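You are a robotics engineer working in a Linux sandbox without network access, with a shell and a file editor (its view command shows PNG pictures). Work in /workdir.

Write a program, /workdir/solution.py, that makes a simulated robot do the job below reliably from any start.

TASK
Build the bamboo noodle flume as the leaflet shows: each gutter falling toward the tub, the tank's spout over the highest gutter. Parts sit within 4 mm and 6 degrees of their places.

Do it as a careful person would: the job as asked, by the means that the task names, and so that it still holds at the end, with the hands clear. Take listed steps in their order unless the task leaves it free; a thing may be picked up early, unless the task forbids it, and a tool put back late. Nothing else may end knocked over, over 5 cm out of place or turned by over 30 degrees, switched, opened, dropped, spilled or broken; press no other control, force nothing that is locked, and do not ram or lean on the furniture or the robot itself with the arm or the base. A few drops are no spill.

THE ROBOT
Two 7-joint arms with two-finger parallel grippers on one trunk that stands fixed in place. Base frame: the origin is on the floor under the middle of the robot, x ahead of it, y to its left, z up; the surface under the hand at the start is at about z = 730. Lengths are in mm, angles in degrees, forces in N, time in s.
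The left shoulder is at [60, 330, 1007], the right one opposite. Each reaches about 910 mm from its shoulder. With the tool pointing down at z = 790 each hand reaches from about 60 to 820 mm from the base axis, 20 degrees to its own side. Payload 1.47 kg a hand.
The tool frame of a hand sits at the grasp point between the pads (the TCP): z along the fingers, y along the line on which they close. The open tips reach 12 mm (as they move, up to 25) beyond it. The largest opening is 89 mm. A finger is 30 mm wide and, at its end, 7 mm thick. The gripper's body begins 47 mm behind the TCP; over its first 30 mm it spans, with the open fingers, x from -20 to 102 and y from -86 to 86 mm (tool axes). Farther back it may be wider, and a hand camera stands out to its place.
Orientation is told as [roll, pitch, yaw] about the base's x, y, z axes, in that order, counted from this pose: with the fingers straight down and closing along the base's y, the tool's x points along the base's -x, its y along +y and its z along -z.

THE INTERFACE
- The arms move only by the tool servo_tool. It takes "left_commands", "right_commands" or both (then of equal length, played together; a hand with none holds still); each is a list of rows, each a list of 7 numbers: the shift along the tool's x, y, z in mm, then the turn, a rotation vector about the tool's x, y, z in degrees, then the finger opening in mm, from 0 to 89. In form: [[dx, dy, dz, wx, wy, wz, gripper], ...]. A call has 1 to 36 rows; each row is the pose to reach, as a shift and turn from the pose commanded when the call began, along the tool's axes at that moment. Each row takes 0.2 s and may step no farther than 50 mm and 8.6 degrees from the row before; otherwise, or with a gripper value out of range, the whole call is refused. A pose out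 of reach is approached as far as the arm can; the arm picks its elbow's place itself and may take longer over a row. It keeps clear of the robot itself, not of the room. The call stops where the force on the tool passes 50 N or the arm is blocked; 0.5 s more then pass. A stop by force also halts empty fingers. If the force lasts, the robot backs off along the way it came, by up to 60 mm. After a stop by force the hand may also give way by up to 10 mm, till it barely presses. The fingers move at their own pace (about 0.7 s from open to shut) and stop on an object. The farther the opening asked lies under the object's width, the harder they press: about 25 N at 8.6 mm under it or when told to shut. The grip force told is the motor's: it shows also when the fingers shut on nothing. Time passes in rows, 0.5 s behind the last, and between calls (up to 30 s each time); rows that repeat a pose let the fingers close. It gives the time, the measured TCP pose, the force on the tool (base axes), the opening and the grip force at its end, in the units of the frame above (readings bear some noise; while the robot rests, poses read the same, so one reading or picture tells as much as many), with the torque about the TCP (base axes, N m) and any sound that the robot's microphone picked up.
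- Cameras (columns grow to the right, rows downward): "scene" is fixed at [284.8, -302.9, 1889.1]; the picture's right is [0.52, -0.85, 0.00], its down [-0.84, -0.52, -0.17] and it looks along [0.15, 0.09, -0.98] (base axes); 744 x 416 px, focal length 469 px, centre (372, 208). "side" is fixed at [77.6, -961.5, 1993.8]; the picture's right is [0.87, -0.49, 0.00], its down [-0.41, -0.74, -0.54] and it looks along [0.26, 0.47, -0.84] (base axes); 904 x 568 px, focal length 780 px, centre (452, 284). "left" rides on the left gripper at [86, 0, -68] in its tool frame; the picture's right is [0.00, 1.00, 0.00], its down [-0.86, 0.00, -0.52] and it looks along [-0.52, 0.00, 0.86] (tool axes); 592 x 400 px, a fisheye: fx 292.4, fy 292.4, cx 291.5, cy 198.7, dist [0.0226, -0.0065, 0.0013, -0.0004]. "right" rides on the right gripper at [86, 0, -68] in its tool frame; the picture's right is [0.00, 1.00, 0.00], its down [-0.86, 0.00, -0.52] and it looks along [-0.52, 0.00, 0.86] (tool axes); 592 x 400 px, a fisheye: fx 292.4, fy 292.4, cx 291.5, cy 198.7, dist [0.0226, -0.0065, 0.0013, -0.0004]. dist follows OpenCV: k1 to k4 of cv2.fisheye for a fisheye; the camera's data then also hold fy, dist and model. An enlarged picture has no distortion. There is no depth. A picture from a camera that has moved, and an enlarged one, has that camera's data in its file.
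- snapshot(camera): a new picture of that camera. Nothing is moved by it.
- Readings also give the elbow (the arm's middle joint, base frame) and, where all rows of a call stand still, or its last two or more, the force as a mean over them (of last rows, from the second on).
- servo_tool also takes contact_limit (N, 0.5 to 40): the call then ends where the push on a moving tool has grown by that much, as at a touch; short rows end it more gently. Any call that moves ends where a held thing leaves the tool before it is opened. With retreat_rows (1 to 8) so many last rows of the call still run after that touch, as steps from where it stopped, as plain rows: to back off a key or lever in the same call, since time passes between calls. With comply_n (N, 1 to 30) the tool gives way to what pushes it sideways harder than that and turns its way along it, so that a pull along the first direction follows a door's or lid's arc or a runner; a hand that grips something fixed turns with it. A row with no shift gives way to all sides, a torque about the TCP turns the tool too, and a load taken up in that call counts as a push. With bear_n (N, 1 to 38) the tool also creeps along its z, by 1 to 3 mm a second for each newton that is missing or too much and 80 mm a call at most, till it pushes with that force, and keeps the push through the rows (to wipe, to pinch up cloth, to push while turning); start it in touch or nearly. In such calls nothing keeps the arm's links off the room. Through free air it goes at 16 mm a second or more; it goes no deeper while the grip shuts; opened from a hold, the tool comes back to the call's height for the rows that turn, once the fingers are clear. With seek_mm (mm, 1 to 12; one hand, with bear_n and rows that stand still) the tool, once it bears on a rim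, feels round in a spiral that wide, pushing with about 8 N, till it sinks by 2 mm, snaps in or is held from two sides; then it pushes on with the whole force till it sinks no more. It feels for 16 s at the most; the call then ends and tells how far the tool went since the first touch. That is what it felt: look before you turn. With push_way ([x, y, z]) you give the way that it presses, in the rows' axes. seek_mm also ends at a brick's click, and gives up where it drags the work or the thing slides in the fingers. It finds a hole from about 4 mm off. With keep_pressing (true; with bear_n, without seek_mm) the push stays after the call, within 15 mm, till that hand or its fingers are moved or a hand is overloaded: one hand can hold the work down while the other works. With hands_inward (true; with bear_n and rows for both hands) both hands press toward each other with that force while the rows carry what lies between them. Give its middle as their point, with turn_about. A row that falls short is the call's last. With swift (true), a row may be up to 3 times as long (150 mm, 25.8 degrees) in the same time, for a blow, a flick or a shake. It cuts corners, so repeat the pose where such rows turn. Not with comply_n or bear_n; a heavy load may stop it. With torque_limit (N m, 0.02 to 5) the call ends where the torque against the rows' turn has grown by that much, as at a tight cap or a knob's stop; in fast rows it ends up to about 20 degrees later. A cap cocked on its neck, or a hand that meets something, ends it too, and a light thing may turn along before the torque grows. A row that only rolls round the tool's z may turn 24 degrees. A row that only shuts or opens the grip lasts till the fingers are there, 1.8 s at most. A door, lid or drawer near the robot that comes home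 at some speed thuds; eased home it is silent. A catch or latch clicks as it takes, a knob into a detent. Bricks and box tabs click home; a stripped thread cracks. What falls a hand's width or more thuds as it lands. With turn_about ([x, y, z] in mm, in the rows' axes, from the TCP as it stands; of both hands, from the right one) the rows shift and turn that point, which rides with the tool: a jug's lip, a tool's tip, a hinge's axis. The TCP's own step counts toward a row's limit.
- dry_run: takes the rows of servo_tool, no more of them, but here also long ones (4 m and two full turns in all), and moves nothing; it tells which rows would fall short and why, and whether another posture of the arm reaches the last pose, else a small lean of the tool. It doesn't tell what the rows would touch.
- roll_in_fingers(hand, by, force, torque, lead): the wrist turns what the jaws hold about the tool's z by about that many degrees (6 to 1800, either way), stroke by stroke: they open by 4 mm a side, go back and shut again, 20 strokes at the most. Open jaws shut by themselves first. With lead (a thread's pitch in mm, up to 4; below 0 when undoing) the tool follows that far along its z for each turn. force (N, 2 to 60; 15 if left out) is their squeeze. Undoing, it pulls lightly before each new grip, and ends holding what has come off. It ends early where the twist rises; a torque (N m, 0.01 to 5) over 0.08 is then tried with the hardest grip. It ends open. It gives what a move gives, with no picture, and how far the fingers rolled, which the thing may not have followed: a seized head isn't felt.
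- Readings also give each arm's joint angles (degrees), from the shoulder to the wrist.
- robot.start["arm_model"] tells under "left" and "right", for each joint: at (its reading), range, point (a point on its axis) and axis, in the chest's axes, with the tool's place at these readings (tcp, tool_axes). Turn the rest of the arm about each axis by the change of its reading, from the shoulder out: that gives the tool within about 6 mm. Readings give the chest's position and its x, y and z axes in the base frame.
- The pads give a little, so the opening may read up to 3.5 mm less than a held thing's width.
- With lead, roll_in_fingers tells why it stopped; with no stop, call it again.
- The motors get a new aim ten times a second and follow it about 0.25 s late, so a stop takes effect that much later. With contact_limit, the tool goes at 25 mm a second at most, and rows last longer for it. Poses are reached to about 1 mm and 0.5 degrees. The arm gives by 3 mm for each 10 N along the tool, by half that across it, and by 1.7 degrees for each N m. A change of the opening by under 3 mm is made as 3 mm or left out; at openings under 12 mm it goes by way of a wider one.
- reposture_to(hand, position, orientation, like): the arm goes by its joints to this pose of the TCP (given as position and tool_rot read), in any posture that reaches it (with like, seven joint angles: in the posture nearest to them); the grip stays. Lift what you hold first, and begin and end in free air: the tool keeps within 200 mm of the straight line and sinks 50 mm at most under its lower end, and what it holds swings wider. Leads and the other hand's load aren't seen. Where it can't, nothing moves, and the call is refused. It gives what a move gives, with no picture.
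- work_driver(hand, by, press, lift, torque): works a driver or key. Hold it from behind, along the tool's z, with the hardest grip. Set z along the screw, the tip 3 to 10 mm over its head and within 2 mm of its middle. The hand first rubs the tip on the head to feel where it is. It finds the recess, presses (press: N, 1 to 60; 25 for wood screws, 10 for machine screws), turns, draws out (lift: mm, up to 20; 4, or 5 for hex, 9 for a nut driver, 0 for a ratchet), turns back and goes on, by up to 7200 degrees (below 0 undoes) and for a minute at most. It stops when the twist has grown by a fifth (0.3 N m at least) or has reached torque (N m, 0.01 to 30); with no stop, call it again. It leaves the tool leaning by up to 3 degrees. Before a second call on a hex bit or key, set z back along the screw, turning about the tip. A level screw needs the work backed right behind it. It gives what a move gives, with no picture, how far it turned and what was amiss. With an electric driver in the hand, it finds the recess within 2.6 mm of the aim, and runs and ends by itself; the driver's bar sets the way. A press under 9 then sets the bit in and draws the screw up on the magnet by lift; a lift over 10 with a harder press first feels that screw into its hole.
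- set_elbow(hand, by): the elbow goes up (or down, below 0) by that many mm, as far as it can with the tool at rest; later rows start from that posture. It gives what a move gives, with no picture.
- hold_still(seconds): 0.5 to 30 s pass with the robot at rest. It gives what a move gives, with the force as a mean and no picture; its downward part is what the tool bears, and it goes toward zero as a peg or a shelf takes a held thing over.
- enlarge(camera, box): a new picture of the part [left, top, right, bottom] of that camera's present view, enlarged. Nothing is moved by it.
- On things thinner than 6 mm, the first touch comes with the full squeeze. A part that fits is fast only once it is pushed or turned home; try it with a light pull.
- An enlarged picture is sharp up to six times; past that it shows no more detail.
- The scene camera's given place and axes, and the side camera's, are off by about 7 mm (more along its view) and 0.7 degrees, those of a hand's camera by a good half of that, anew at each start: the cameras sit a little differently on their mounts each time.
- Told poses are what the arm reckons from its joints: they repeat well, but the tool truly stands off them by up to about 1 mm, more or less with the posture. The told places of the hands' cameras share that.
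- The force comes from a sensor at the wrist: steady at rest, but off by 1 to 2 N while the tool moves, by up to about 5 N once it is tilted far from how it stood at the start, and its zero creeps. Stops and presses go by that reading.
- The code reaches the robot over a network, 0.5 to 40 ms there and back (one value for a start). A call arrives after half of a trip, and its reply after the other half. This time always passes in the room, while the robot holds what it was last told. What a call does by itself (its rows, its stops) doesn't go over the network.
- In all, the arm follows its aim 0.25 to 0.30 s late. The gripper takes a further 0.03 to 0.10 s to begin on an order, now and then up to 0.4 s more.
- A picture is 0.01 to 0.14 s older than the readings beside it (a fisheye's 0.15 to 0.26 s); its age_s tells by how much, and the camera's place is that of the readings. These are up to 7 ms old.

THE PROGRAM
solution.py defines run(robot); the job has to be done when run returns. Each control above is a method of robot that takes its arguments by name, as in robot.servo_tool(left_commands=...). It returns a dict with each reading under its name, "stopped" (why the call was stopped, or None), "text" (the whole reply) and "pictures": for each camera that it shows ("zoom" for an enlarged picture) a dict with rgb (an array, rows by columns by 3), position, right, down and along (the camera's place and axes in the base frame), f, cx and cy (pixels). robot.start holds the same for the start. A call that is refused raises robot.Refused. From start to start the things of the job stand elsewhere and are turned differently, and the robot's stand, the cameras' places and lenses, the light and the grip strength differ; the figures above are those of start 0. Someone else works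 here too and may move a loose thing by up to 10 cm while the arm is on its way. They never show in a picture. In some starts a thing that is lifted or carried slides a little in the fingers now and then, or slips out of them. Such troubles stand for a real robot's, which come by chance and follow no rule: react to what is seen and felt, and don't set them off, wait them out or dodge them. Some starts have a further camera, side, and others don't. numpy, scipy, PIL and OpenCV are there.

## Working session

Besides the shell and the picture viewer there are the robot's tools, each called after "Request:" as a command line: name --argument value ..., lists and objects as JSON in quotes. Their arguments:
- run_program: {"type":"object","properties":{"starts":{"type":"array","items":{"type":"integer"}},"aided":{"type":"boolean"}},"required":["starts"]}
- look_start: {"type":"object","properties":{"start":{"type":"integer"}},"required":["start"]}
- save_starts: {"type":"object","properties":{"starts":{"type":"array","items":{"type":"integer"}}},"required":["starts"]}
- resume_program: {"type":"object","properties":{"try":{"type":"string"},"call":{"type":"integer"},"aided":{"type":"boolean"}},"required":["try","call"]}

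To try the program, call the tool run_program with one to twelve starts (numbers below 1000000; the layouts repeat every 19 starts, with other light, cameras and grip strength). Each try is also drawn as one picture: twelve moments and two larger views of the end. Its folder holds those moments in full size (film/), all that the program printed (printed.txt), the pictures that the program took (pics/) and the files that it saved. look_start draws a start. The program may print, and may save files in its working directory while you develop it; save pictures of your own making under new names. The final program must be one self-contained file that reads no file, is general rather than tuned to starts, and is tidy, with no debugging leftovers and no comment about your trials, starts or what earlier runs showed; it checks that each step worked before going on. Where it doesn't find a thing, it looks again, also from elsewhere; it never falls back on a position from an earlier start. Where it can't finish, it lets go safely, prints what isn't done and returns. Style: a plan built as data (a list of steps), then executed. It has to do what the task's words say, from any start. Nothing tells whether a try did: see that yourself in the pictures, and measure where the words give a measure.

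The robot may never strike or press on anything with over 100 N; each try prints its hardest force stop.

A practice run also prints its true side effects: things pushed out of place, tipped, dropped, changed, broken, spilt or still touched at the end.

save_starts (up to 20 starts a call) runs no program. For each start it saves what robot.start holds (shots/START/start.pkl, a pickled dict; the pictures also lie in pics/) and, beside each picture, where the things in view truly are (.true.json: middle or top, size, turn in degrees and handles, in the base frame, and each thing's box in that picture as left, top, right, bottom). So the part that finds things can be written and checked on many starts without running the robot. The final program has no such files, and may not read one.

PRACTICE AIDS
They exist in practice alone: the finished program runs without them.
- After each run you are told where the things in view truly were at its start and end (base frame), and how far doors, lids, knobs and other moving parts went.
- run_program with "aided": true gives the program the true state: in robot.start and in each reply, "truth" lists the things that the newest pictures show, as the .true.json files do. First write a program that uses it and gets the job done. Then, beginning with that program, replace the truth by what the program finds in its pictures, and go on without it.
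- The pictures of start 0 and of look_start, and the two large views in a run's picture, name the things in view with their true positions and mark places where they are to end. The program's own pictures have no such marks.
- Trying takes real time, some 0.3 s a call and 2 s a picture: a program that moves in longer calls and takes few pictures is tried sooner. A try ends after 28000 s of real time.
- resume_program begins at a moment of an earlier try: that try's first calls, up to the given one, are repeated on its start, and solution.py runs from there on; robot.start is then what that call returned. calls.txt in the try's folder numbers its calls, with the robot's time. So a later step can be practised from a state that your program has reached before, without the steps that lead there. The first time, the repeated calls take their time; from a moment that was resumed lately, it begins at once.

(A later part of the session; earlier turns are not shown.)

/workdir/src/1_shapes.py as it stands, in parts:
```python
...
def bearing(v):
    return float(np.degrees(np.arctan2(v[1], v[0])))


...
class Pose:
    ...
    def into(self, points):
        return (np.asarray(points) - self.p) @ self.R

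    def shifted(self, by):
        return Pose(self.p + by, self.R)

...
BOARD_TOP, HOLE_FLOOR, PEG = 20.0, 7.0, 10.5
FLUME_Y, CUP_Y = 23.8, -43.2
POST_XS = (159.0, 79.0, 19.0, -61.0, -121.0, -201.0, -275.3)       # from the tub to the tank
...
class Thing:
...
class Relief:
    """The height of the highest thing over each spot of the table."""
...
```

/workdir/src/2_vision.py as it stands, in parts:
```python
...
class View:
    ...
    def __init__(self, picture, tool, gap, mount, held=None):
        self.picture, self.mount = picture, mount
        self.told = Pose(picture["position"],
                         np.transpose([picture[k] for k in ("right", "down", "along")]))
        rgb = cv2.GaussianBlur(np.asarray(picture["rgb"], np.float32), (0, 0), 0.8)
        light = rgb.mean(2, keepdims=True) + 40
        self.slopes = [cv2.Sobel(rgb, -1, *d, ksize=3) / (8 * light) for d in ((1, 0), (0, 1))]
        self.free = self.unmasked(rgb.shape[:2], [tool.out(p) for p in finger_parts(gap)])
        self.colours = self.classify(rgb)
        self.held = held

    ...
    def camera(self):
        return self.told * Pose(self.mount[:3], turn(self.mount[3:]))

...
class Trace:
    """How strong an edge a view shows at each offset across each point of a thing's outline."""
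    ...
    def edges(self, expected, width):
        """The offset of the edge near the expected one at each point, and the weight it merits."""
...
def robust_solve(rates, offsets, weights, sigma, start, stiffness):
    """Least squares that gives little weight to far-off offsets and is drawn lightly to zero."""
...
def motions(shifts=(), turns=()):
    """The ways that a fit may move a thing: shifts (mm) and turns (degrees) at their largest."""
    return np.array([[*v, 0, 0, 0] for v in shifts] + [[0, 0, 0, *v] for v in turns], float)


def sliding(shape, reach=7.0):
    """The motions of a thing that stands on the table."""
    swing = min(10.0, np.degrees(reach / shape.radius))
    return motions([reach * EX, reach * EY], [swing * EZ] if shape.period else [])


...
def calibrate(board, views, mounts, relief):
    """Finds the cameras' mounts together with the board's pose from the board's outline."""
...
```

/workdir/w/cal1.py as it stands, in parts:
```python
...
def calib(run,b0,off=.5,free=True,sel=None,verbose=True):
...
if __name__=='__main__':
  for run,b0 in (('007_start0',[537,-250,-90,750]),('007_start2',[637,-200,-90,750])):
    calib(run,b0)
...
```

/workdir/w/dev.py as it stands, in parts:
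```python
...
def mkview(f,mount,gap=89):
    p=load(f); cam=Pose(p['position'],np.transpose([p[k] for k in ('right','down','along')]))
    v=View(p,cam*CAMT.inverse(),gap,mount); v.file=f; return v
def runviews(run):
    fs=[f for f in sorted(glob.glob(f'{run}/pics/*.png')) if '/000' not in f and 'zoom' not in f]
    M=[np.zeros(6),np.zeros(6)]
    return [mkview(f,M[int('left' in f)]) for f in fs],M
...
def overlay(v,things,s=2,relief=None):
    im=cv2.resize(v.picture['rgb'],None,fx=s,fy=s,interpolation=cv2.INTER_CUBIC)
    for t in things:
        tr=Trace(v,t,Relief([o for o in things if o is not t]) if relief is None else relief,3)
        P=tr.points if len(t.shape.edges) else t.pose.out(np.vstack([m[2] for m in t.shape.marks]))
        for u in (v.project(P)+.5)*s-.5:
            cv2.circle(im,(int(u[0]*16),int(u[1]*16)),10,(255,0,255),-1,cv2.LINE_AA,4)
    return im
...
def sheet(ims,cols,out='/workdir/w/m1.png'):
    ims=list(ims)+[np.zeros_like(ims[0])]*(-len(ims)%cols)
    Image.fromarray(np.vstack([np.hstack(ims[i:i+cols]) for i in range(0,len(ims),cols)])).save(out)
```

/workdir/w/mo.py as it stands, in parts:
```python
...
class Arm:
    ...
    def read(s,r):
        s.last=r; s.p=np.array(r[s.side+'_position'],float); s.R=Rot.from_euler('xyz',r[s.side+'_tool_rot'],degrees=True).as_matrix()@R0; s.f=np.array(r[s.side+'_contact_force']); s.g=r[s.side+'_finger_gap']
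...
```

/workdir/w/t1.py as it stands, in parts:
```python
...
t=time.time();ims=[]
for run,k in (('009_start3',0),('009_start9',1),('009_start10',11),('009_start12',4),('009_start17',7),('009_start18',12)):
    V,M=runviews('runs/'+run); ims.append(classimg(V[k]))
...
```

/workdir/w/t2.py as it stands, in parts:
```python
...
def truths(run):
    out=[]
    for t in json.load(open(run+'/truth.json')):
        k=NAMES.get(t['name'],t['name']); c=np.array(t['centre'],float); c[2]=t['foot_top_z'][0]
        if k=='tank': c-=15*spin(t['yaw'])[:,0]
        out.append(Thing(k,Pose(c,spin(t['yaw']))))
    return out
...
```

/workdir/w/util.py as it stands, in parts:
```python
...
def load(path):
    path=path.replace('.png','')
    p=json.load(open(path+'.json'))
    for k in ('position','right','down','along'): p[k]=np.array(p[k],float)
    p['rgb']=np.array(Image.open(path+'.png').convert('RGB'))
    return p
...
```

```bash
cd /workdir && cat > w/t3.py <<'E'
from t2 import *
import cal1
for run in sys.argv[1:]:
    run=glob.glob('runs/00[79]_start'+run)[0]
    V,M=runviews(run); T=truths(run)
    tb=[t for t in T if t.kind=='board'][0]
    x=cal1.calib(run,[*tb.pose.p[:2],bearing(tb.pose.R[:,0]),750],free=False,verbose=False)
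    b=Thing('board',tb.pose.shifted([3,-4,0]))
    for k in range(3):
        calibrate(b,V,M,Relief([]))
        print(' cal',M[0],M[1],b.pose.p,round(bearing(b.pose.R[:,0]),2))
sheet([overlay(V[k],[b],2)[:560] for k in (1,6,8,16)],2)
E
python3 w/t3.py 17 3
```

```text
Traceback (most recent call last):
  File "/workdir/w/t3.py", line 7, in <module>
    x=cal1.calib(run,[*tb.pose.p[:2],bearing(tb.pose.R[:,0]),750],free=False,verbose=False)
  File "/workdir/w/cal1.py", line 39, in calib
    x=least_squares(res,x,loss='soft_l1',f_scale=.4).x
      ~~~~~~~~~~~~~^^^^^^^^^^^^^^^^^^^^^^^^^^^^^^^^^
  File "/workdir/w/cal1.py", line 38, in res
    return np.r_[np.concatenate([(proj(Q[i],C[j])-u)*d/292*(1 if j<7 else .2) for i,j,u,r,d in obs]),x[16:]*(.1 if free else 100),x[:12]*.02]
                 ~~~~~~~~~~~~~~^^^^^^^^^^^^^^^^^^^^^^^^^^^^^^^^^^^^^^^^^^^^^^^^^^^^^^^^^^^^^^^^^^^^^
ValueError: need at least one array to concatenate
```

View /workdir/w/m1.png

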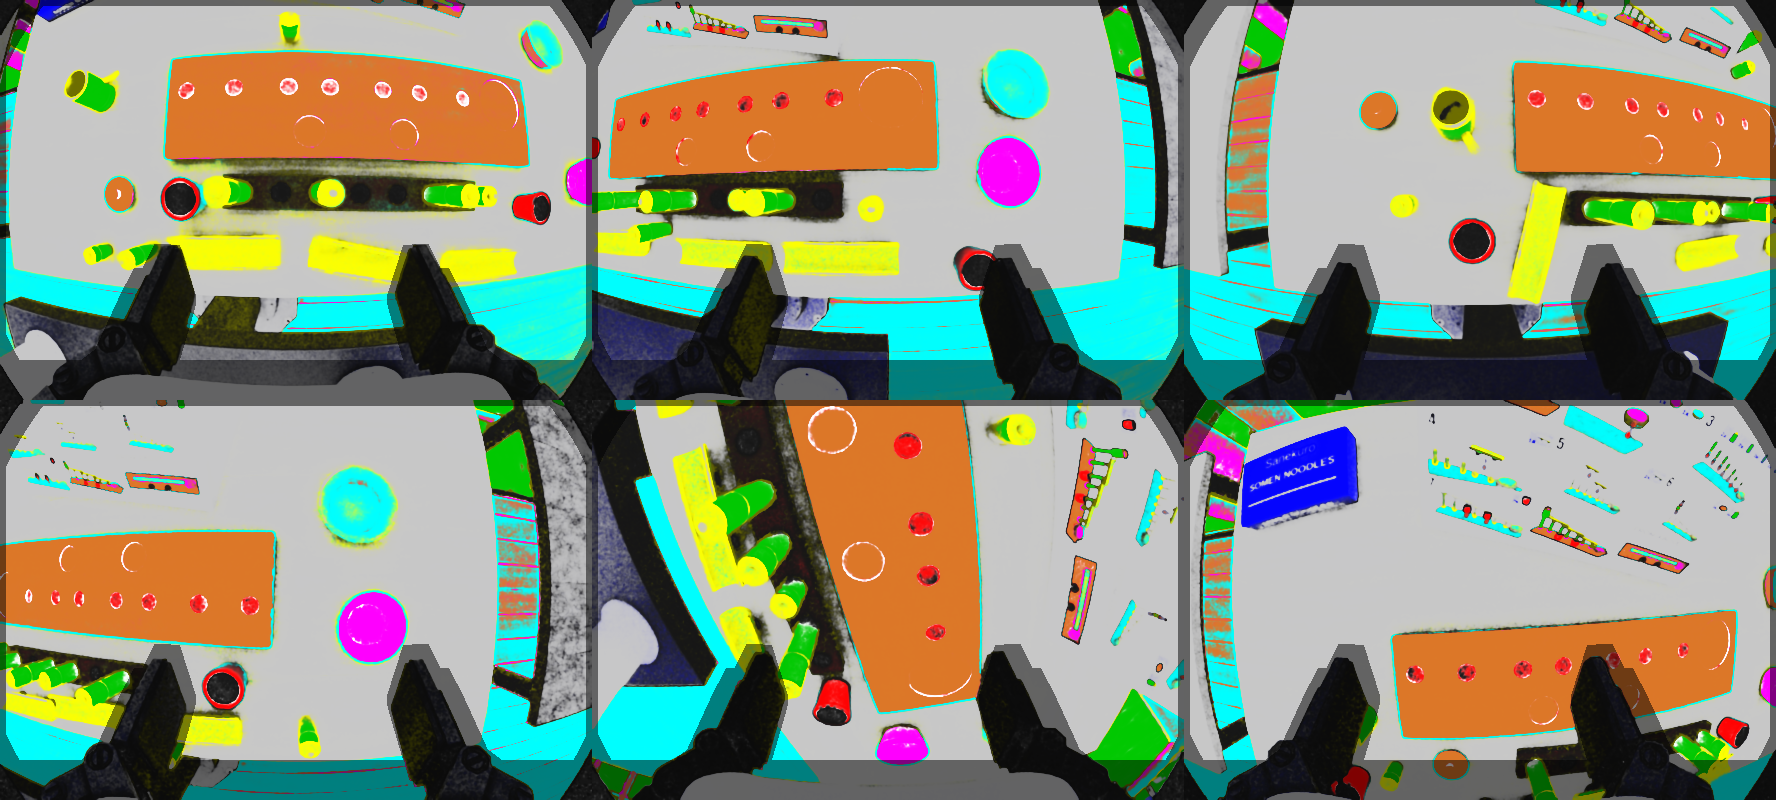

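```bash
cd /workdir && cat > w/t3.py <<'E'
from t2 import *
ims=[]
for run in sys.argv[1:]:
    run=glob.glob('runs/00[79]_start'+run)[0]
    V,M=runviews(run); T=truths(run)
    tb=[t for t in T if t.kind=='board'][0]
    print([t for t in json.load(open(run+'/truth.json')) if 'board' in t['name']])
    b=Thing('board',tb.pose.shifted([3,-4,0]))
    for k in range(3):
        calibrate(b,V,M,Relief([]))
        print(' cal',M[0],M[1],b.pose.p,round(bearing(b.pose.R[:,0]),2))
    ims+=[overlay(V[k],[b],1.5)[:420] for k in (1,6,8,16)]
sheet(ims,2)
E
python3 w/t3.py 17 3
```

```text
[{'name': 'flume board', 'centre': [530.0, -241.0, 740.0], 'size': [610.0, 160.0, 20.0], 'yaw': -89.0, 'tilt': 0, 'foot_top_z': [730.0, 750.0]}]
 cal [  2.4   -0.79 -11.68   0.21  -0.03   0.62] [-1.08  8.33  4.01  0.08  0.04  0.12] [ 527.07 -239.36  730.  ] -89.32
 cal [  2.4   -0.78 -11.67   0.21  -0.03   0.62] [-1.08  8.37  3.99  0.08  0.04  0.12] [ 527.06 -239.35  730.  ] -89.32
 cal [  2.4   -0.78 -11.67   0.21  -0.03   0.62] [-1.08  8.36  3.98  0.08  0.04  0.11] [ 527.06 -239.35  730.  ] -89.32
[{'name': 'flume board', 'centre': [538.0, -316.0, 740.0], 'size': [610.0, 160.0, 20.0], 'yaw': -90.0, 'tilt': 0, 'foot_top_z': [730.0, 750.0]}]
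 cal [-0.45  2.58 -3.06 -0.21 -0.37  0.05] [  3.2   -4.83 -16.89   0.03  -0.18  -0.07] [ 537.92 -316.06  730.  ] -90.22
 cal [-0.44  2.58 -3.06 -0.21 -0.37  0.05] [  3.21  -4.83 -16.89   0.03  -0.18  -0.07] [ 537.92 -316.06  730.  ] -90.22
 cal [-0.45  2.58 -3.06 -0.21 -0.37  0.05] [  3.21  -4.83 -16.89   0.03  -0.18  -0.07] [ 537.92 -316.06  730.  ] -90.22
```

View /workdir/w/m1.png

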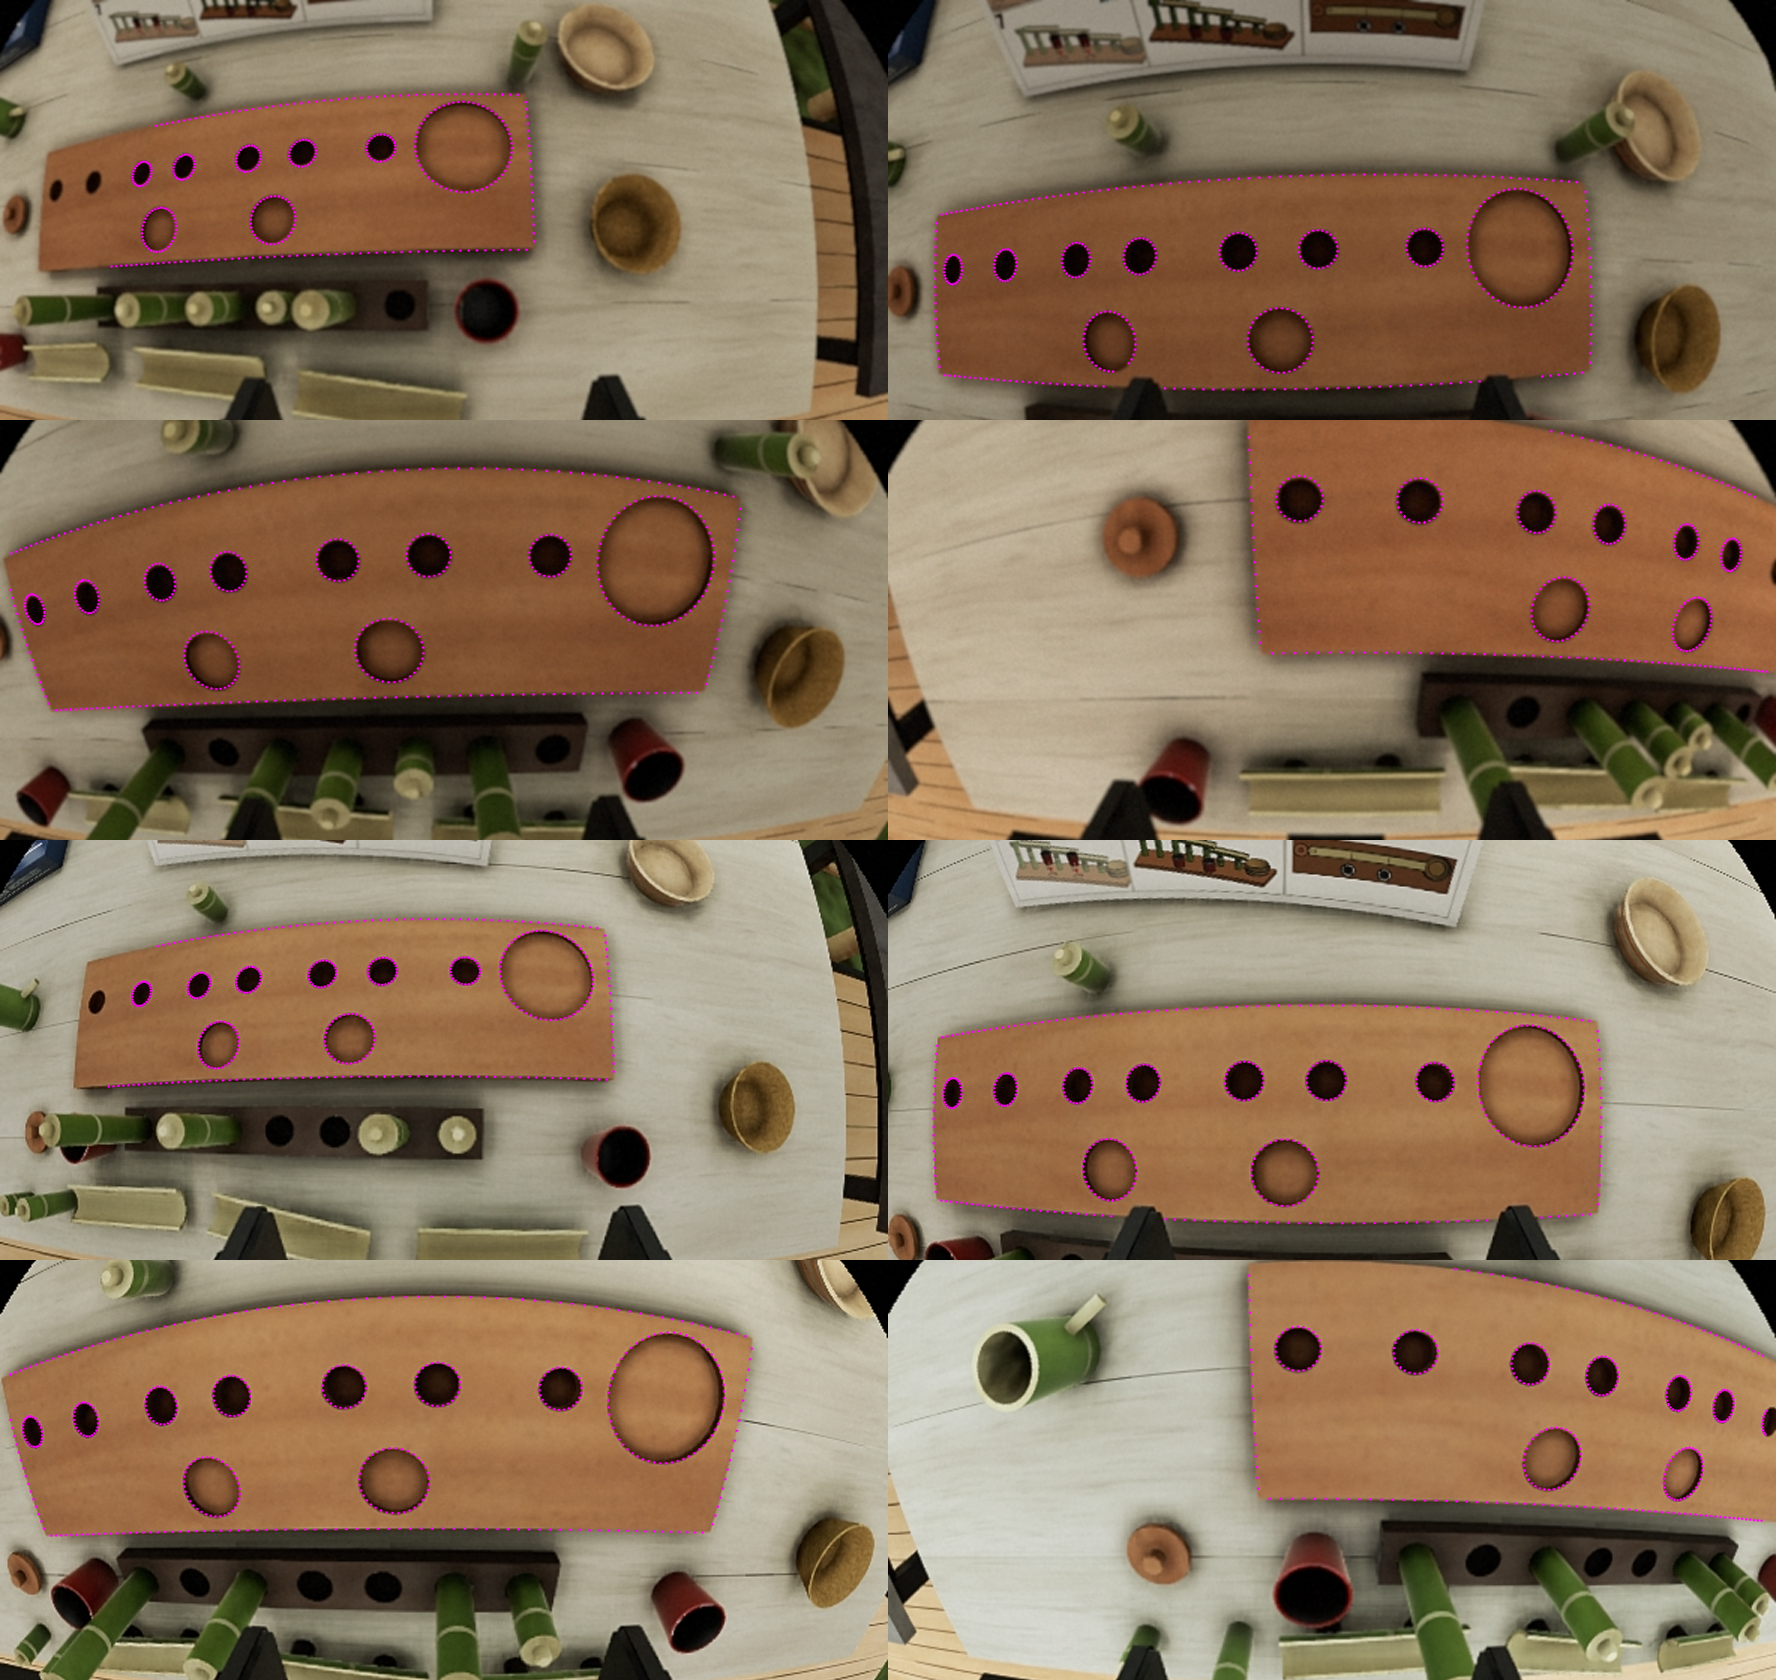

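```bash
cd /workdir && cat > w/t3.py <<'E'
from t2 import *
for run in sys.argv[1:]:
    run=glob.glob('runs/00[79]_start'+run)[0]
    V,M=runviews(run); T=truths(run)
    tb=[t for t in T if t.kind=='board'][0]
    b=Thing('board',tb.pose.shifted([3,-4,0]))
    calibrate(b,V,M,Relief([]))
    print(run,M[0],M[1],b.pose.p-tb.pose.p)
    R=[]
    for v in V:
        c=Thing('board',b.pose); a=np.array([*v.camera.p[:2],750]); q=fit(c,[v],Relief([]),motions(4*np.eye(3),[.5*EZ]),about=a)
        R.append([*(c.pose.out(b.pose.into(a))-a),q])
    print(np.round(np.array(R).T,1))
    D=[]
    for t in T:
        if t.kind in('lid','cup','tub','basket'):
            c=Thing(t.kind,t.pose); q=fit(c,V,Relief([o for o in T if o is not t]),motions(4*np.eye(3))); print('  ',t.kind,c.pose.p-t.pose.p,round(q,2),end='')
    print()
E
python3 w/t3.py 17 3 12 9
```

```text
runs/009_start17 [  2.4   -0.79 -11.68   0.21  -0.03   0.62] [-1.08  8.33  4.01  0.08  0.04  0.12] [-2.93  1.64  0.  ]
[[-0.5  0.7  1.2 -0.7  0.5  0.   0.2 -0.6 -0.1 -0.1  1.1  0.6  3.2  0.5  0.6  0.9  0.   4.7]
 [ 0.3  0.1  0.9 -0.9  0.3 -1.  -0.  -0.7  0.2 -0.2  1.  -0.6 -1.2  0.2  0.  -4.5  0.3  1.4]
 [ 0.6  0.3 -1.7 -1.7  1.5  0.7  0.2 -1.2 -0.4  1.4 -0.5  0.1  1.  -6.  -0.7 -0.7  0.5 -0.8]
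 [ 0.7  0.7  0.9  0.8  0.8  0.8  0.8  0.9  0.8  0.8  0.7  0.6  0.7  0.6  0.7  0.6  0.7  0.8]]
   lid [-1.97  1.39 -1.29] 0.61   tub [-3.08  2.64 -1.75] 0.68   basket [-1.51  2.94 -0.51] 0.63   cup [0.35 1.41 5.09] 0.32
runs/009_start3 [-0.45  2.58 -3.06 -0.21 -0.37  0.05] [  3.2   -4.83 -16.89   0.03  -0.18  -0.07] [-0.08 -0.06  0.  ]
[[ 0.5  0.   0.1  0.   0.5  0.6  0.2  0.2 -0.1 -0.1  1.1  0.5  2.1 -0.9  0.2  0.  -0.4 -1. ]
 [ 0.2  0.3  0.3 -1.   0.6 -1.5 -0.1 -0.6  0.4  0.1  0.   0.2  0.5  1.3  0.1  1.8  0.7  0.3]
 [-0.2 -0.4 -0.8  0.4  1.2  1.2  0.1  0.2 -0.1  0.1  0.9  0.7  4.2  1.1  1.   1.5  0.2  0.3]
 [ 1.   1.   1.   0.9  0.9  0.9  1.   1.   1.   0.9  0.8  0.9  0.7  0.8  0.9  0.8  0.9  0.9]]
   lid [-0.35  0.28  0.  ] 0.88   tub [-0.29 -0.26 -1.91] 0.76   basket [ 0.45 -0.7  -0.1 ] 0.7   cup [-0.8  -1.41 -0.11] 0.58
runs/009_start12 [ 1.5  -1.55  1.59 -0.01 -0.02 -0.3 ] [ 0.36 -0.25  9.08  0.19 -0.24  0.1 ] [ 1.53 -1.29  0.  ]
[[-1.2 -2.4 -2.9 -2.1 -0.3  0.6  0.8  0.7 -0.2 -0.2  0.2 -0.9 -0.2  0.4 -0.2 -0.9 -0.4 -1.8]
 [ 1.1 -0.1 -3.2 -2.3  0.1  0.4 -0.7 -0.6  0.1  0.5  2.2  0.9 -0.3  1.2 -0.1  0.3  0.  -0.5]
 [ 1.   1.1  2.3 -0.2  0.9 -0.1  0.1  0.4  0.5  0.7 -0.3  1.1  1.1  0.7  1.2 -0.1 -0.   0.3]
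 [ 0.7  0.7  0.6  0.8  0.8  0.9  0.9  0.9  1.   0.9  0.9  0.8  0.9  1.   1.   0.9  1.   1. ]]
   lid [ 0.42 -0.56 -1.52] 0.84   tub [ 1.88 -2.91 -1.53] 0.61   basket [ 0.87 -2.01 -0.69] 0.63   cup [-0.51 -1.16 -0.07] 0.71
runs/009_start9 [ 3.87 -2.35  0.39 -0.61 -0.2  -0.34] [-0.19 -2.88  7.18  0.37  0.05  0.11] [-0.24 -1.08  0.  ]
[[-0.1  0.2 -0.3  0.8  0.   0.5 -0.  -0.1  0.2 -0.2  2.6 -0.4  2.   2.1  0.2  0.4 -0.4 -0.5]
 [ 0.  -0.5 -0.7 -0.5 -0.7  1.  -0.5  0.   0.5  0.3  1.6  0.2 -1.6  0.5  0.2  0.6  0.3  0.1]
 [-0.2 -0.3  0.  -0.1  1.4  0.5 -0.2  0.1  0.2  0.4  1.8  1.1  2.  -0.2  0.7  1.2 -0.2 -0.2]
 [ 1.   1.   1.   0.9  0.9  1.   1.   1.   1.   1.   0.7  0.8  0.7  0.7  0.8  0.7  0.9  0.9]]
   lid [-0.29 -1.32 -2.17] 0.81   tub [ 1.06 -1.19 -1.09] 0.74   basket [ 1.12 -0.77 -0.94] 0.69   cup [ 0.21 -1.12 -0.04] 0.49
```

```bash
cd /workdir && cat > w/t4.py <<'E'
from t2 import *
G={}
for run in ('007_start0','007_start2','009_start3','009_start11','009_start18','009_start10'):
    run='runs/'+run
    V,M=runviews(run); T=truths(run)
    tb=[t for t in T if t.kind=='board'][0]
    b=Thing('board',tb.pose); calibrate(b,V,M,Relief([]))
    if run.endswith('start0'):
        V+=[mkview(f,M[int('left' in f)]) for f in sorted(glob.glob('runs/00[345]_start0/pics/*t.png')) if '/000' not in f]
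    for t in T:
        rel=Relief([o for o in T if o is not t]); c=Thing(t.kind,t.pose)
        for v in V:
            if np.linalg.norm(v.camera.p-t.middle)>430: continue
            c.pose=t.pose; q=fit(c,[v],rel,sliding(c.shape,2),4)
            if q<0.3: continue
            tr=Trace(v,c,rel,3.5); e,w=tr.edges(0,1.2); L=c.pose.into(tr.points); A=tr.across@c.pose.R
            for l,a,ei,wi,s in zip(L,A,e,w,tr.sigma):
                if t.kind=='gutter':
                    g=GUTTER_FRAME.into(l); ag=a@GUTTER_FRAME.R; r=np.hypot(g[1],g[2])
                    if abs(g[2])<.01: key=('gutter rim',round(g[0]/80)); row=[ag[1]*np.sign(g[1]),ag[2]]
                    else: key=('gutter arc',round(g[0]),round(r)); row=[ag[0],(ag[1]*g[1]+ag[2]*g[2])/r]
                elif t.kind=='board':
                    H=[(x,FLUME_Y) for x in POST_XS+(TUB_X,)]+[(x,CUP_Y) for x in CUP_XS]
                    d=[np.hypot(*(l[:2]-h)) for h in H]; k=int(np.argmin([abs(x-r) for x,r in zip(d,[14.3]*7+[47.4,24.3,24.3])]))
                    if max(abs(l[0])/305,abs(l[1])/80)>.999: key=('board side',round(l[0]/610+.0*l[1]) if abs(l[0])>304.9 else 0,round(l[0]/305) if abs(l[0])>304.9 else 0, round(l[1]/80) if abs(l[1])>79.9 else 0); row=[a[0]*(abs(l[0])>304.9),a[1]*(abs(l[0])<304.9)]
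                    else: key=('hole',k); row=[a[0],a[1],(l[:2]-H[k])@a[:2]/d[k]]
                else:
                    r=np.hypot(*l[:2]); isring=(np.abs(np.hypot(*c.shape.edges[:,0,:2].T)-r)+np.abs(c.shape.edges[:,0,2]-l[2])).min()<.01
                    if t.kind=='tank' and r>28: key=('spout',isring); row=[a[0],a[2],a[1]*np.sign(l[1])]
                    else:
                        key=(t.kind,round(r,1),round(l[2],1)) if isring else (t.kind,'wall',int(l[2]/c.shape.height*2)); row=[l[:2]@a[:2]/r,a[2]*isring]
                G.setdefault(key,[]).append([ei,wi,s,*row])
for k in sorted(G,key=str):
    g=np.array(G[k]); x=robust_solve(g[:,3:],g[:,0],g[:,1],g[:,2]*1.5,np.zeros(g.shape[1]-3),.1)
    print(k,len(g),'w %.2f'%g[:,1].mean(),x,'mad %.2f'%np.median(np.abs(g[:,3:]@x-g[:,0])[g[:,1]>.3]))
E
python3 w/t4.py
```

```text
('basket', 'wall', 0) 42 w 1.00 [0.53 0.  ] mad 0.34
('basket', 'wall', 1) 48 w 1.00 [0.18 0.  ] mad 0.40
('basket', np.float64(33.0), np.float64(0.0)) 41 w 1.00 [2.99 4.93] mad 0.34
('basket', np.float64(45.5), np.float64(43.0)) 685 w 0.44 [1.15 1.69] mad 0.80
('basket', np.float64(48.5), np.float64(43.0)) 715 w 1.00 [0.03 0.05] mad 0.24
('board side', -1, -1, 0) 158 w 1.00 [-0.19  0.  ] mad 0.18
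('board side', 0, -1, 0) 467 w 1.00 [-0.14  0.  ] mad 0.17
('board side', 0, 0, -1) 2739 w 1.00 [ 0.   -0.05] mad 0.17
('board side', 0, 0, 1) 2736 w 1.00 [0.   0.39] mad 0.15
('board side', 0, 1, 0) 331 w 1.00 [-0.1  0. ] mad 0.14
('board side', 1, 1, 0) 110 w 1.00 [0.08 0.  ] mad 0.14
('cup', 'wall', 0) 442 w 0.87 [-0.15  0.  ] mad 0.57
('cup', 'wall', 1) 429 w 0.67 [-0.57  0.  ] mad 0.65
('cup', np.float64(22.0), np.float64(0.0)) 310 w 0.99 [-0.21 -0.79] mad 0.47
('cup', np.float64(25.0), np.float64(55.0)) 1370 w 1.00 [-0.51  0.51] mad 0.50
('cup', np.float64(27.8), np.float64(55.0)) 1456 w 0.85 [-0.62 -1.43] mad 0.89
('gutter arc', -79, 18) 586 w 0.93 [-0.26 -0.27] mad 0.34
('gutter arc', -79, 22) 249 w 0.92 [ 0.1  -0.26] mad 0.54
('gutter arc', -80, 18) 180 w 0.95 [-0.16 -0.55] mad 0.30
('gutter arc', -80, 22) 68 w 0.89 [ 0.11 -0.57] mad 0.68
('gutter arc', 79, 18) 590 w 0.92 [0.36 0.14] mad 0.32
('gutter arc', 79, 22) 220 w 0.93 [-0.18 -0.38] mad 0.40
('gutter arc', 80, 18) 206 w 0.94 [0.36 0.1 ] mad 0.36
('gutter arc', 80, 22) 85 w 0.92 [-0.17 -0.43] mad 0.38
('gutter rim', -1) 1562 w 0.96 [0.08 0.1 ] mad 0.22
('gutter rim', 0) 3311 w 0.98 [ 0.16 -0.03] mad 0.25
('gutter rim', 1) 1655 w 0.97 [0.2  0.11] mad 0.26
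('hole', 0) 939 w 1.00 [ 0.12 -0.55 -1.06] mad 0.38
('hole', 1) 1092 w 1.00 [ 0.13 -0.52 -1.08] mad 0.32
('hole', 2) 1092 w 1.00 [ 0.1  -0.5  -1.03] mad 0.28
('hole', 3) 1092 w 1.00 [ 0.05 -0.51 -1.01] mad 0.28
('hole', 4) 1066 w 1.00 [-0.09 -0.53 -0.94] mad 0.32
('hole', 5) 1086 w 0.99 [-0.1  -0.54 -0.98] mad 0.37
('hole', 6) 961 w 0.99 [ 0.21 -0.51 -1.07] mad 0.36
('hole', 7) 1699 w 1.00 [-0.11 -0.47 -0.36] mad 0.17
('hole', 8) 1464 w 1.00 [ 0.05 -0.49 -0.34] mad 0.16
('hole', 9) 1505 w 1.00 [ 0.02 -0.47 -0.28] mad 0.15
('lid', np.float64(28.0), np.float64(12.5)) 1397 w 1.00 [-0.36 -0.21] mad 0.21
('lid', np.float64(28.0), np.float64(6.0)) 434 w 0.82 [-1.03  0.12] mad 0.49
('lid', np.float64(8.3), np.float64(27.0)) 625 w 0.97 [ 0.17 -0.59] mad 0.26
('long post', 'wall', 0) 3641 w 0.95 [0.19 0.  ] mad 0.49
('long post', 'wall', 1) 2879 w 0.98 [-0.04  0.  ] mad 0.71
('long post', np.float64(13.9), np.float64(0.0)) 1126 w 0.36 [-0.33 -1.  ] mad 0.82
('long post', np.float64(13.9), np.float64(117.5)) 2536 w 0.95 [0.34 0.28] mad 0.34
('medium post', 'wall', 0) 1815 w 0.82 [-0.05  0.  ] mad 0.63
('medium post', 'wall', 1) 1327 w 0.96 [0.01 0.  ] mad 0.66
('medium post', np.float64(13.9), np.float64(0.0)) 714 w 0.54 [-0.76 -0.37] mad 0.90
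('medium post', np.float64(13.9), np.float64(85.5)) 1863 w 0.96 [0.33 0.05] mad 0.38
('short post', 'wall', 0) 1114 w 0.81 [-0.2  0. ] mad 0.78
('short post', 'wall', 1) 770 w 0.96 [0.1 0. ] mad 0.57
('short post', np.float64(13.9), np.float64(0.0)) 707 w 0.56 [-0.85 -0.38] mad 0.97
('short post', np.float64(13.9), np.float64(53.5)) 2009 w 0.96 [0.31 0.02] mad 0.35
('spout', np.False_) 562 w 0.74 [-0.01 -0.02 -0.03] mad 0.36
('spout', np.True_) 261 w 0.62 [-0.54  1.76  0.09] mad 0.55
('tank post', 'wall', 0) 2626 w 0.93 [0.19 0.  ] mad 0.60
('tank post', 'wall', 1) 2077 w 0.98 [-0.19  0.  ] mad 0.67
('tank post', np.float64(13.9), np.float64(0.0)) 689 w 0.37 [-0.3  -0.63] mad 0.77
('tank post', np.float64(13.9), np.float64(149.5)) 1376 w 0.92 [0.34 0.28] mad 0.33
('tank', 'wall', 0) 715 w 0.85 [-0.54  0.  ] mad 0.70
('tank', 'wall', 1) 704 w 0.96 [-0.54  0.  ] mad 0.49
('tank', np.float64(22.5), np.float64(80.0)) 1275 w 1.00 [-1.02  0.18] mad 0.27
('tank', np.float64(27.0), np.float64(0.0)) 508 w 0.96 [-0.25 -0.48] mad 0.20
('tank', np.float64(27.0), np.float64(80.0)) 1447 w 0.99 [ 0.22 -0.3 ] mad 0.18
('tub', 'wall', 0) 41 w 0.98 [0.17 0.  ] mad 0.39
('tub', 'wall', 1) 42 w 1.00 [-0.23  0.  ] mad 0.28
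('tub', np.float64(44.0), np.float64(0.0)) 60 w 0.89 [-1.3  -0.99] mad 0.35
('tub', np.float64(50.5), np.float64(37.5)) 1061 w 0.48 [-0.16  1.19] mad 0.54
('tub', np.float64(54.5), np.float64(37.5)) 1139 w 0.99 [ 0.51 -0.32] mad 0.36
```

```bash
cd /workdir && python3 - <<'E'
import re
p='src/2_vision.py'; s=open(p).read()
s=s.replace("light = rgb.mean(2, keepdims=True) + 40","light = cv2.GaussianBlur(rgb.mean(2), (0, 0), 6)[..., None] + 40")
open(p,'w').write(s)
p='src/1_shapes.py'; s=open(p).read()
s=s.replace("FLUME_Y, CUP_Y = 23.8, -43.2","FLUME_Y, CUP_Y = 23.1, -43.9")
open(p,'w').write(s)
E
python3 w/t4.py | sed 's/np.float64//g' | grep -v -e "medium post" -e "tank post"
```

```text
('basket', 'wall', 0) 42 w 1.00 [0.63 0.  ] mad 0.15
('basket', 'wall', 1) 48 w 1.00 [0.36 0.  ] mad 0.36
('basket', (33.0), (0.0)) 42 w 1.00 [1.66 2.61] mad 0.19
('basket', (45.5), (43.0)) 683 w 0.44 [1.19 1.7 ] mad 0.71
('basket', (48.5), (43.0)) 714 w 1.00 [0.03 0.01] mad 0.21
('board side', -1, -1, 0) 238 w 1.00 [-0.21  0.  ] mad 0.23
('board side', 0, -1, 0) 387 w 1.00 [-0.23  0.  ] mad 0.15
('board side', 0, 0, -1) 2741 w 1.00 [ 0.   -0.04] mad 0.15
('board side', 0, 0, 1) 2724 w 1.00 [0.   0.04] mad 0.13
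('board side', 0, 1, 0) 261 w 1.00 [-0.02  0.  ] mad 0.17
('board side', 1, 1, 0) 180 w 1.00 [-0.04  0.  ] mad 0.15
('cup', 'wall', 0) 442 w 0.90 [-0.28  0.  ] mad 0.69
('cup', 'wall', 1) 429 w 0.89 [-0.48  0.  ] mad 0.37
('cup', (22.0), (0.0)) 313 w 0.97 [-0.3  -1.38] mad 0.28
('cup', (25.0), (55.0)) 1377 w 0.99 [-0.04  0.5 ] mad 0.59
('cup', (27.8), (55.0)) 1459 w 0.97 [-0.25 -0.5 ] mad 0.48
('gutter arc', -79, 18) 593 w 0.94 [-0.23 -0.25] mad 0.31
('gutter arc', -79, 22) 259 w 0.93 [ 0.1  -0.23] mad 0.49
('gutter arc', -80, 18) 173 w 0.93 [-0.25 -0.19] mad 0.22
('gutter arc', -80, 22) 56 w 0.90 [ 0.15 -0.09] mad 0.69
('gutter arc', 79, 18) 605 w 0.91 [0.35 0.15] mad 0.36
('gutter arc', 79, 22) 234 w 0.93 [-0.06 -0.27] mad 0.42
('gutter arc', 80, 18) 192 w 0.94 [0.34 0.4 ] mad 0.28
('gutter arc', 80, 22) 74 w 0.94 [ 0.14 -0.64] mad 0.47
('gutter rim', -1) 1560 w 0.96 [-0.07  0.02] mad 0.22
('gutter rim', 0) 3303 w 0.97 [-0.05 -0.07] mad 0.20
('gutter rim', 1) 1655 w 0.96 [-0.05 -0.01] mad 0.20
('hole', 0) 938 w 1.00 [ 0.13 -0.01 -0.29] mad 0.23
('hole', 1) 1092 w 1.00 [ 0.09  0.01 -0.32] mad 0.19
('hole', 2) 1092 w 1.00 [ 0.03  0.03 -0.28] mad 0.18
('hole', 3) 1092 w 1.00 [-0.02  0.03 -0.27] mad 0.18
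('hole', 4) 1066 w 1.00 [-0.04  0.01 -0.23] mad 0.21
('hole', 5) 1085 w 1.00 [-0.12  0.01 -0.24] mad 0.23
('hole', 6) 957 w 1.00 [ 0.1   0.02 -0.31] mad 0.23
('hole', 7) 1698 w 1.00 [ 0.03 -0.03 -0.05] mad 0.16
('hole', 8) 1464 w 1.00 [ 0.03 -0.01  0.06] mad 0.13
('hole', 9) 1507 w 1.00 [-0.01 -0.01  0.08] mad 0.13
('lid', (28.0), (12.5)) 1396 w 1.00 [-0.37 -0.06] mad 0.21
('lid', (28.0), (6.0)) 434 w 0.78 [-0.65  0.03] mad 0.52
('lid', (8.3), (27.0)) 625 w 0.96 [-0.05 -0.69] mad 0.25
('long post', 'wall', 0) 3640 w 0.96 [0.11 0.  ] mad 0.37
('long post', 'wall', 1) 2880 w 0.99 [-0.03  0.  ] mad 0.52
('long post', (13.9), (0.0)) 1124 w 0.37 [-0.64 -1.2 ] mad 0.80
('long post', (13.9), (117.5)) 2525 w 0.96 [0.17 0.11] mad 0.22
('short post', 'wall', 0) 1110 w 0.87 [-0.34  0.  ] mad 0.68
('short post', 'wall', 1) 768 w 0.98 [0.08 0.  ] mad 0.39
('short post', (13.9), (0.0)) 709 w 0.57 [-0.85  0.37] mad 0.71
('short post', (13.9), (53.5)) 2006 w 0.98 [ 0.18 -0.08] mad 0.24
('spout', np.False_) 562 w 0.72 [-0.   -0.01 -0.15] mad 0.32
('spout', np.True_) 260 w 0.63 [-0.51  1.75 -0.01] mad 0.54
('tank', 'wall', 0) 715 w 0.86 [-0.48  0.  ] mad 0.61
('tank', 'wall', 1) 704 w 0.97 [-0.47  0.  ] mad 0.37
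('tank', (22.5), (80.0)) 1277 w 1.00 [-0.44  0.05] mad 0.12
('tank', (27.0), (0.0)) 512 w 0.95 [ 0.2  -0.08] mad 0.19
('tank', (27.0), (80.0)) 1448 w 0.99 [ 0.05 -0.09] mad 0.13
('tub', 'wall', 0) 40 w 0.91 [0.2 0. ] mad 0.34
('tub', 'wall', 1) 42 w 1.00 [-0.21  0.  ] mad 0.30
('tub', (44.0), (0.0)) 60 w 0.87 [-1.03 -0.8 ] mad 0.29
('tub', (50.5), (37.5)) 1060 w 0.51 [-0.06  1.28] mad 0.54
('tub', (54.5), (37.5)) 1138 w 0.99 [ 0.29 -0.3 ] mad 0.27
```

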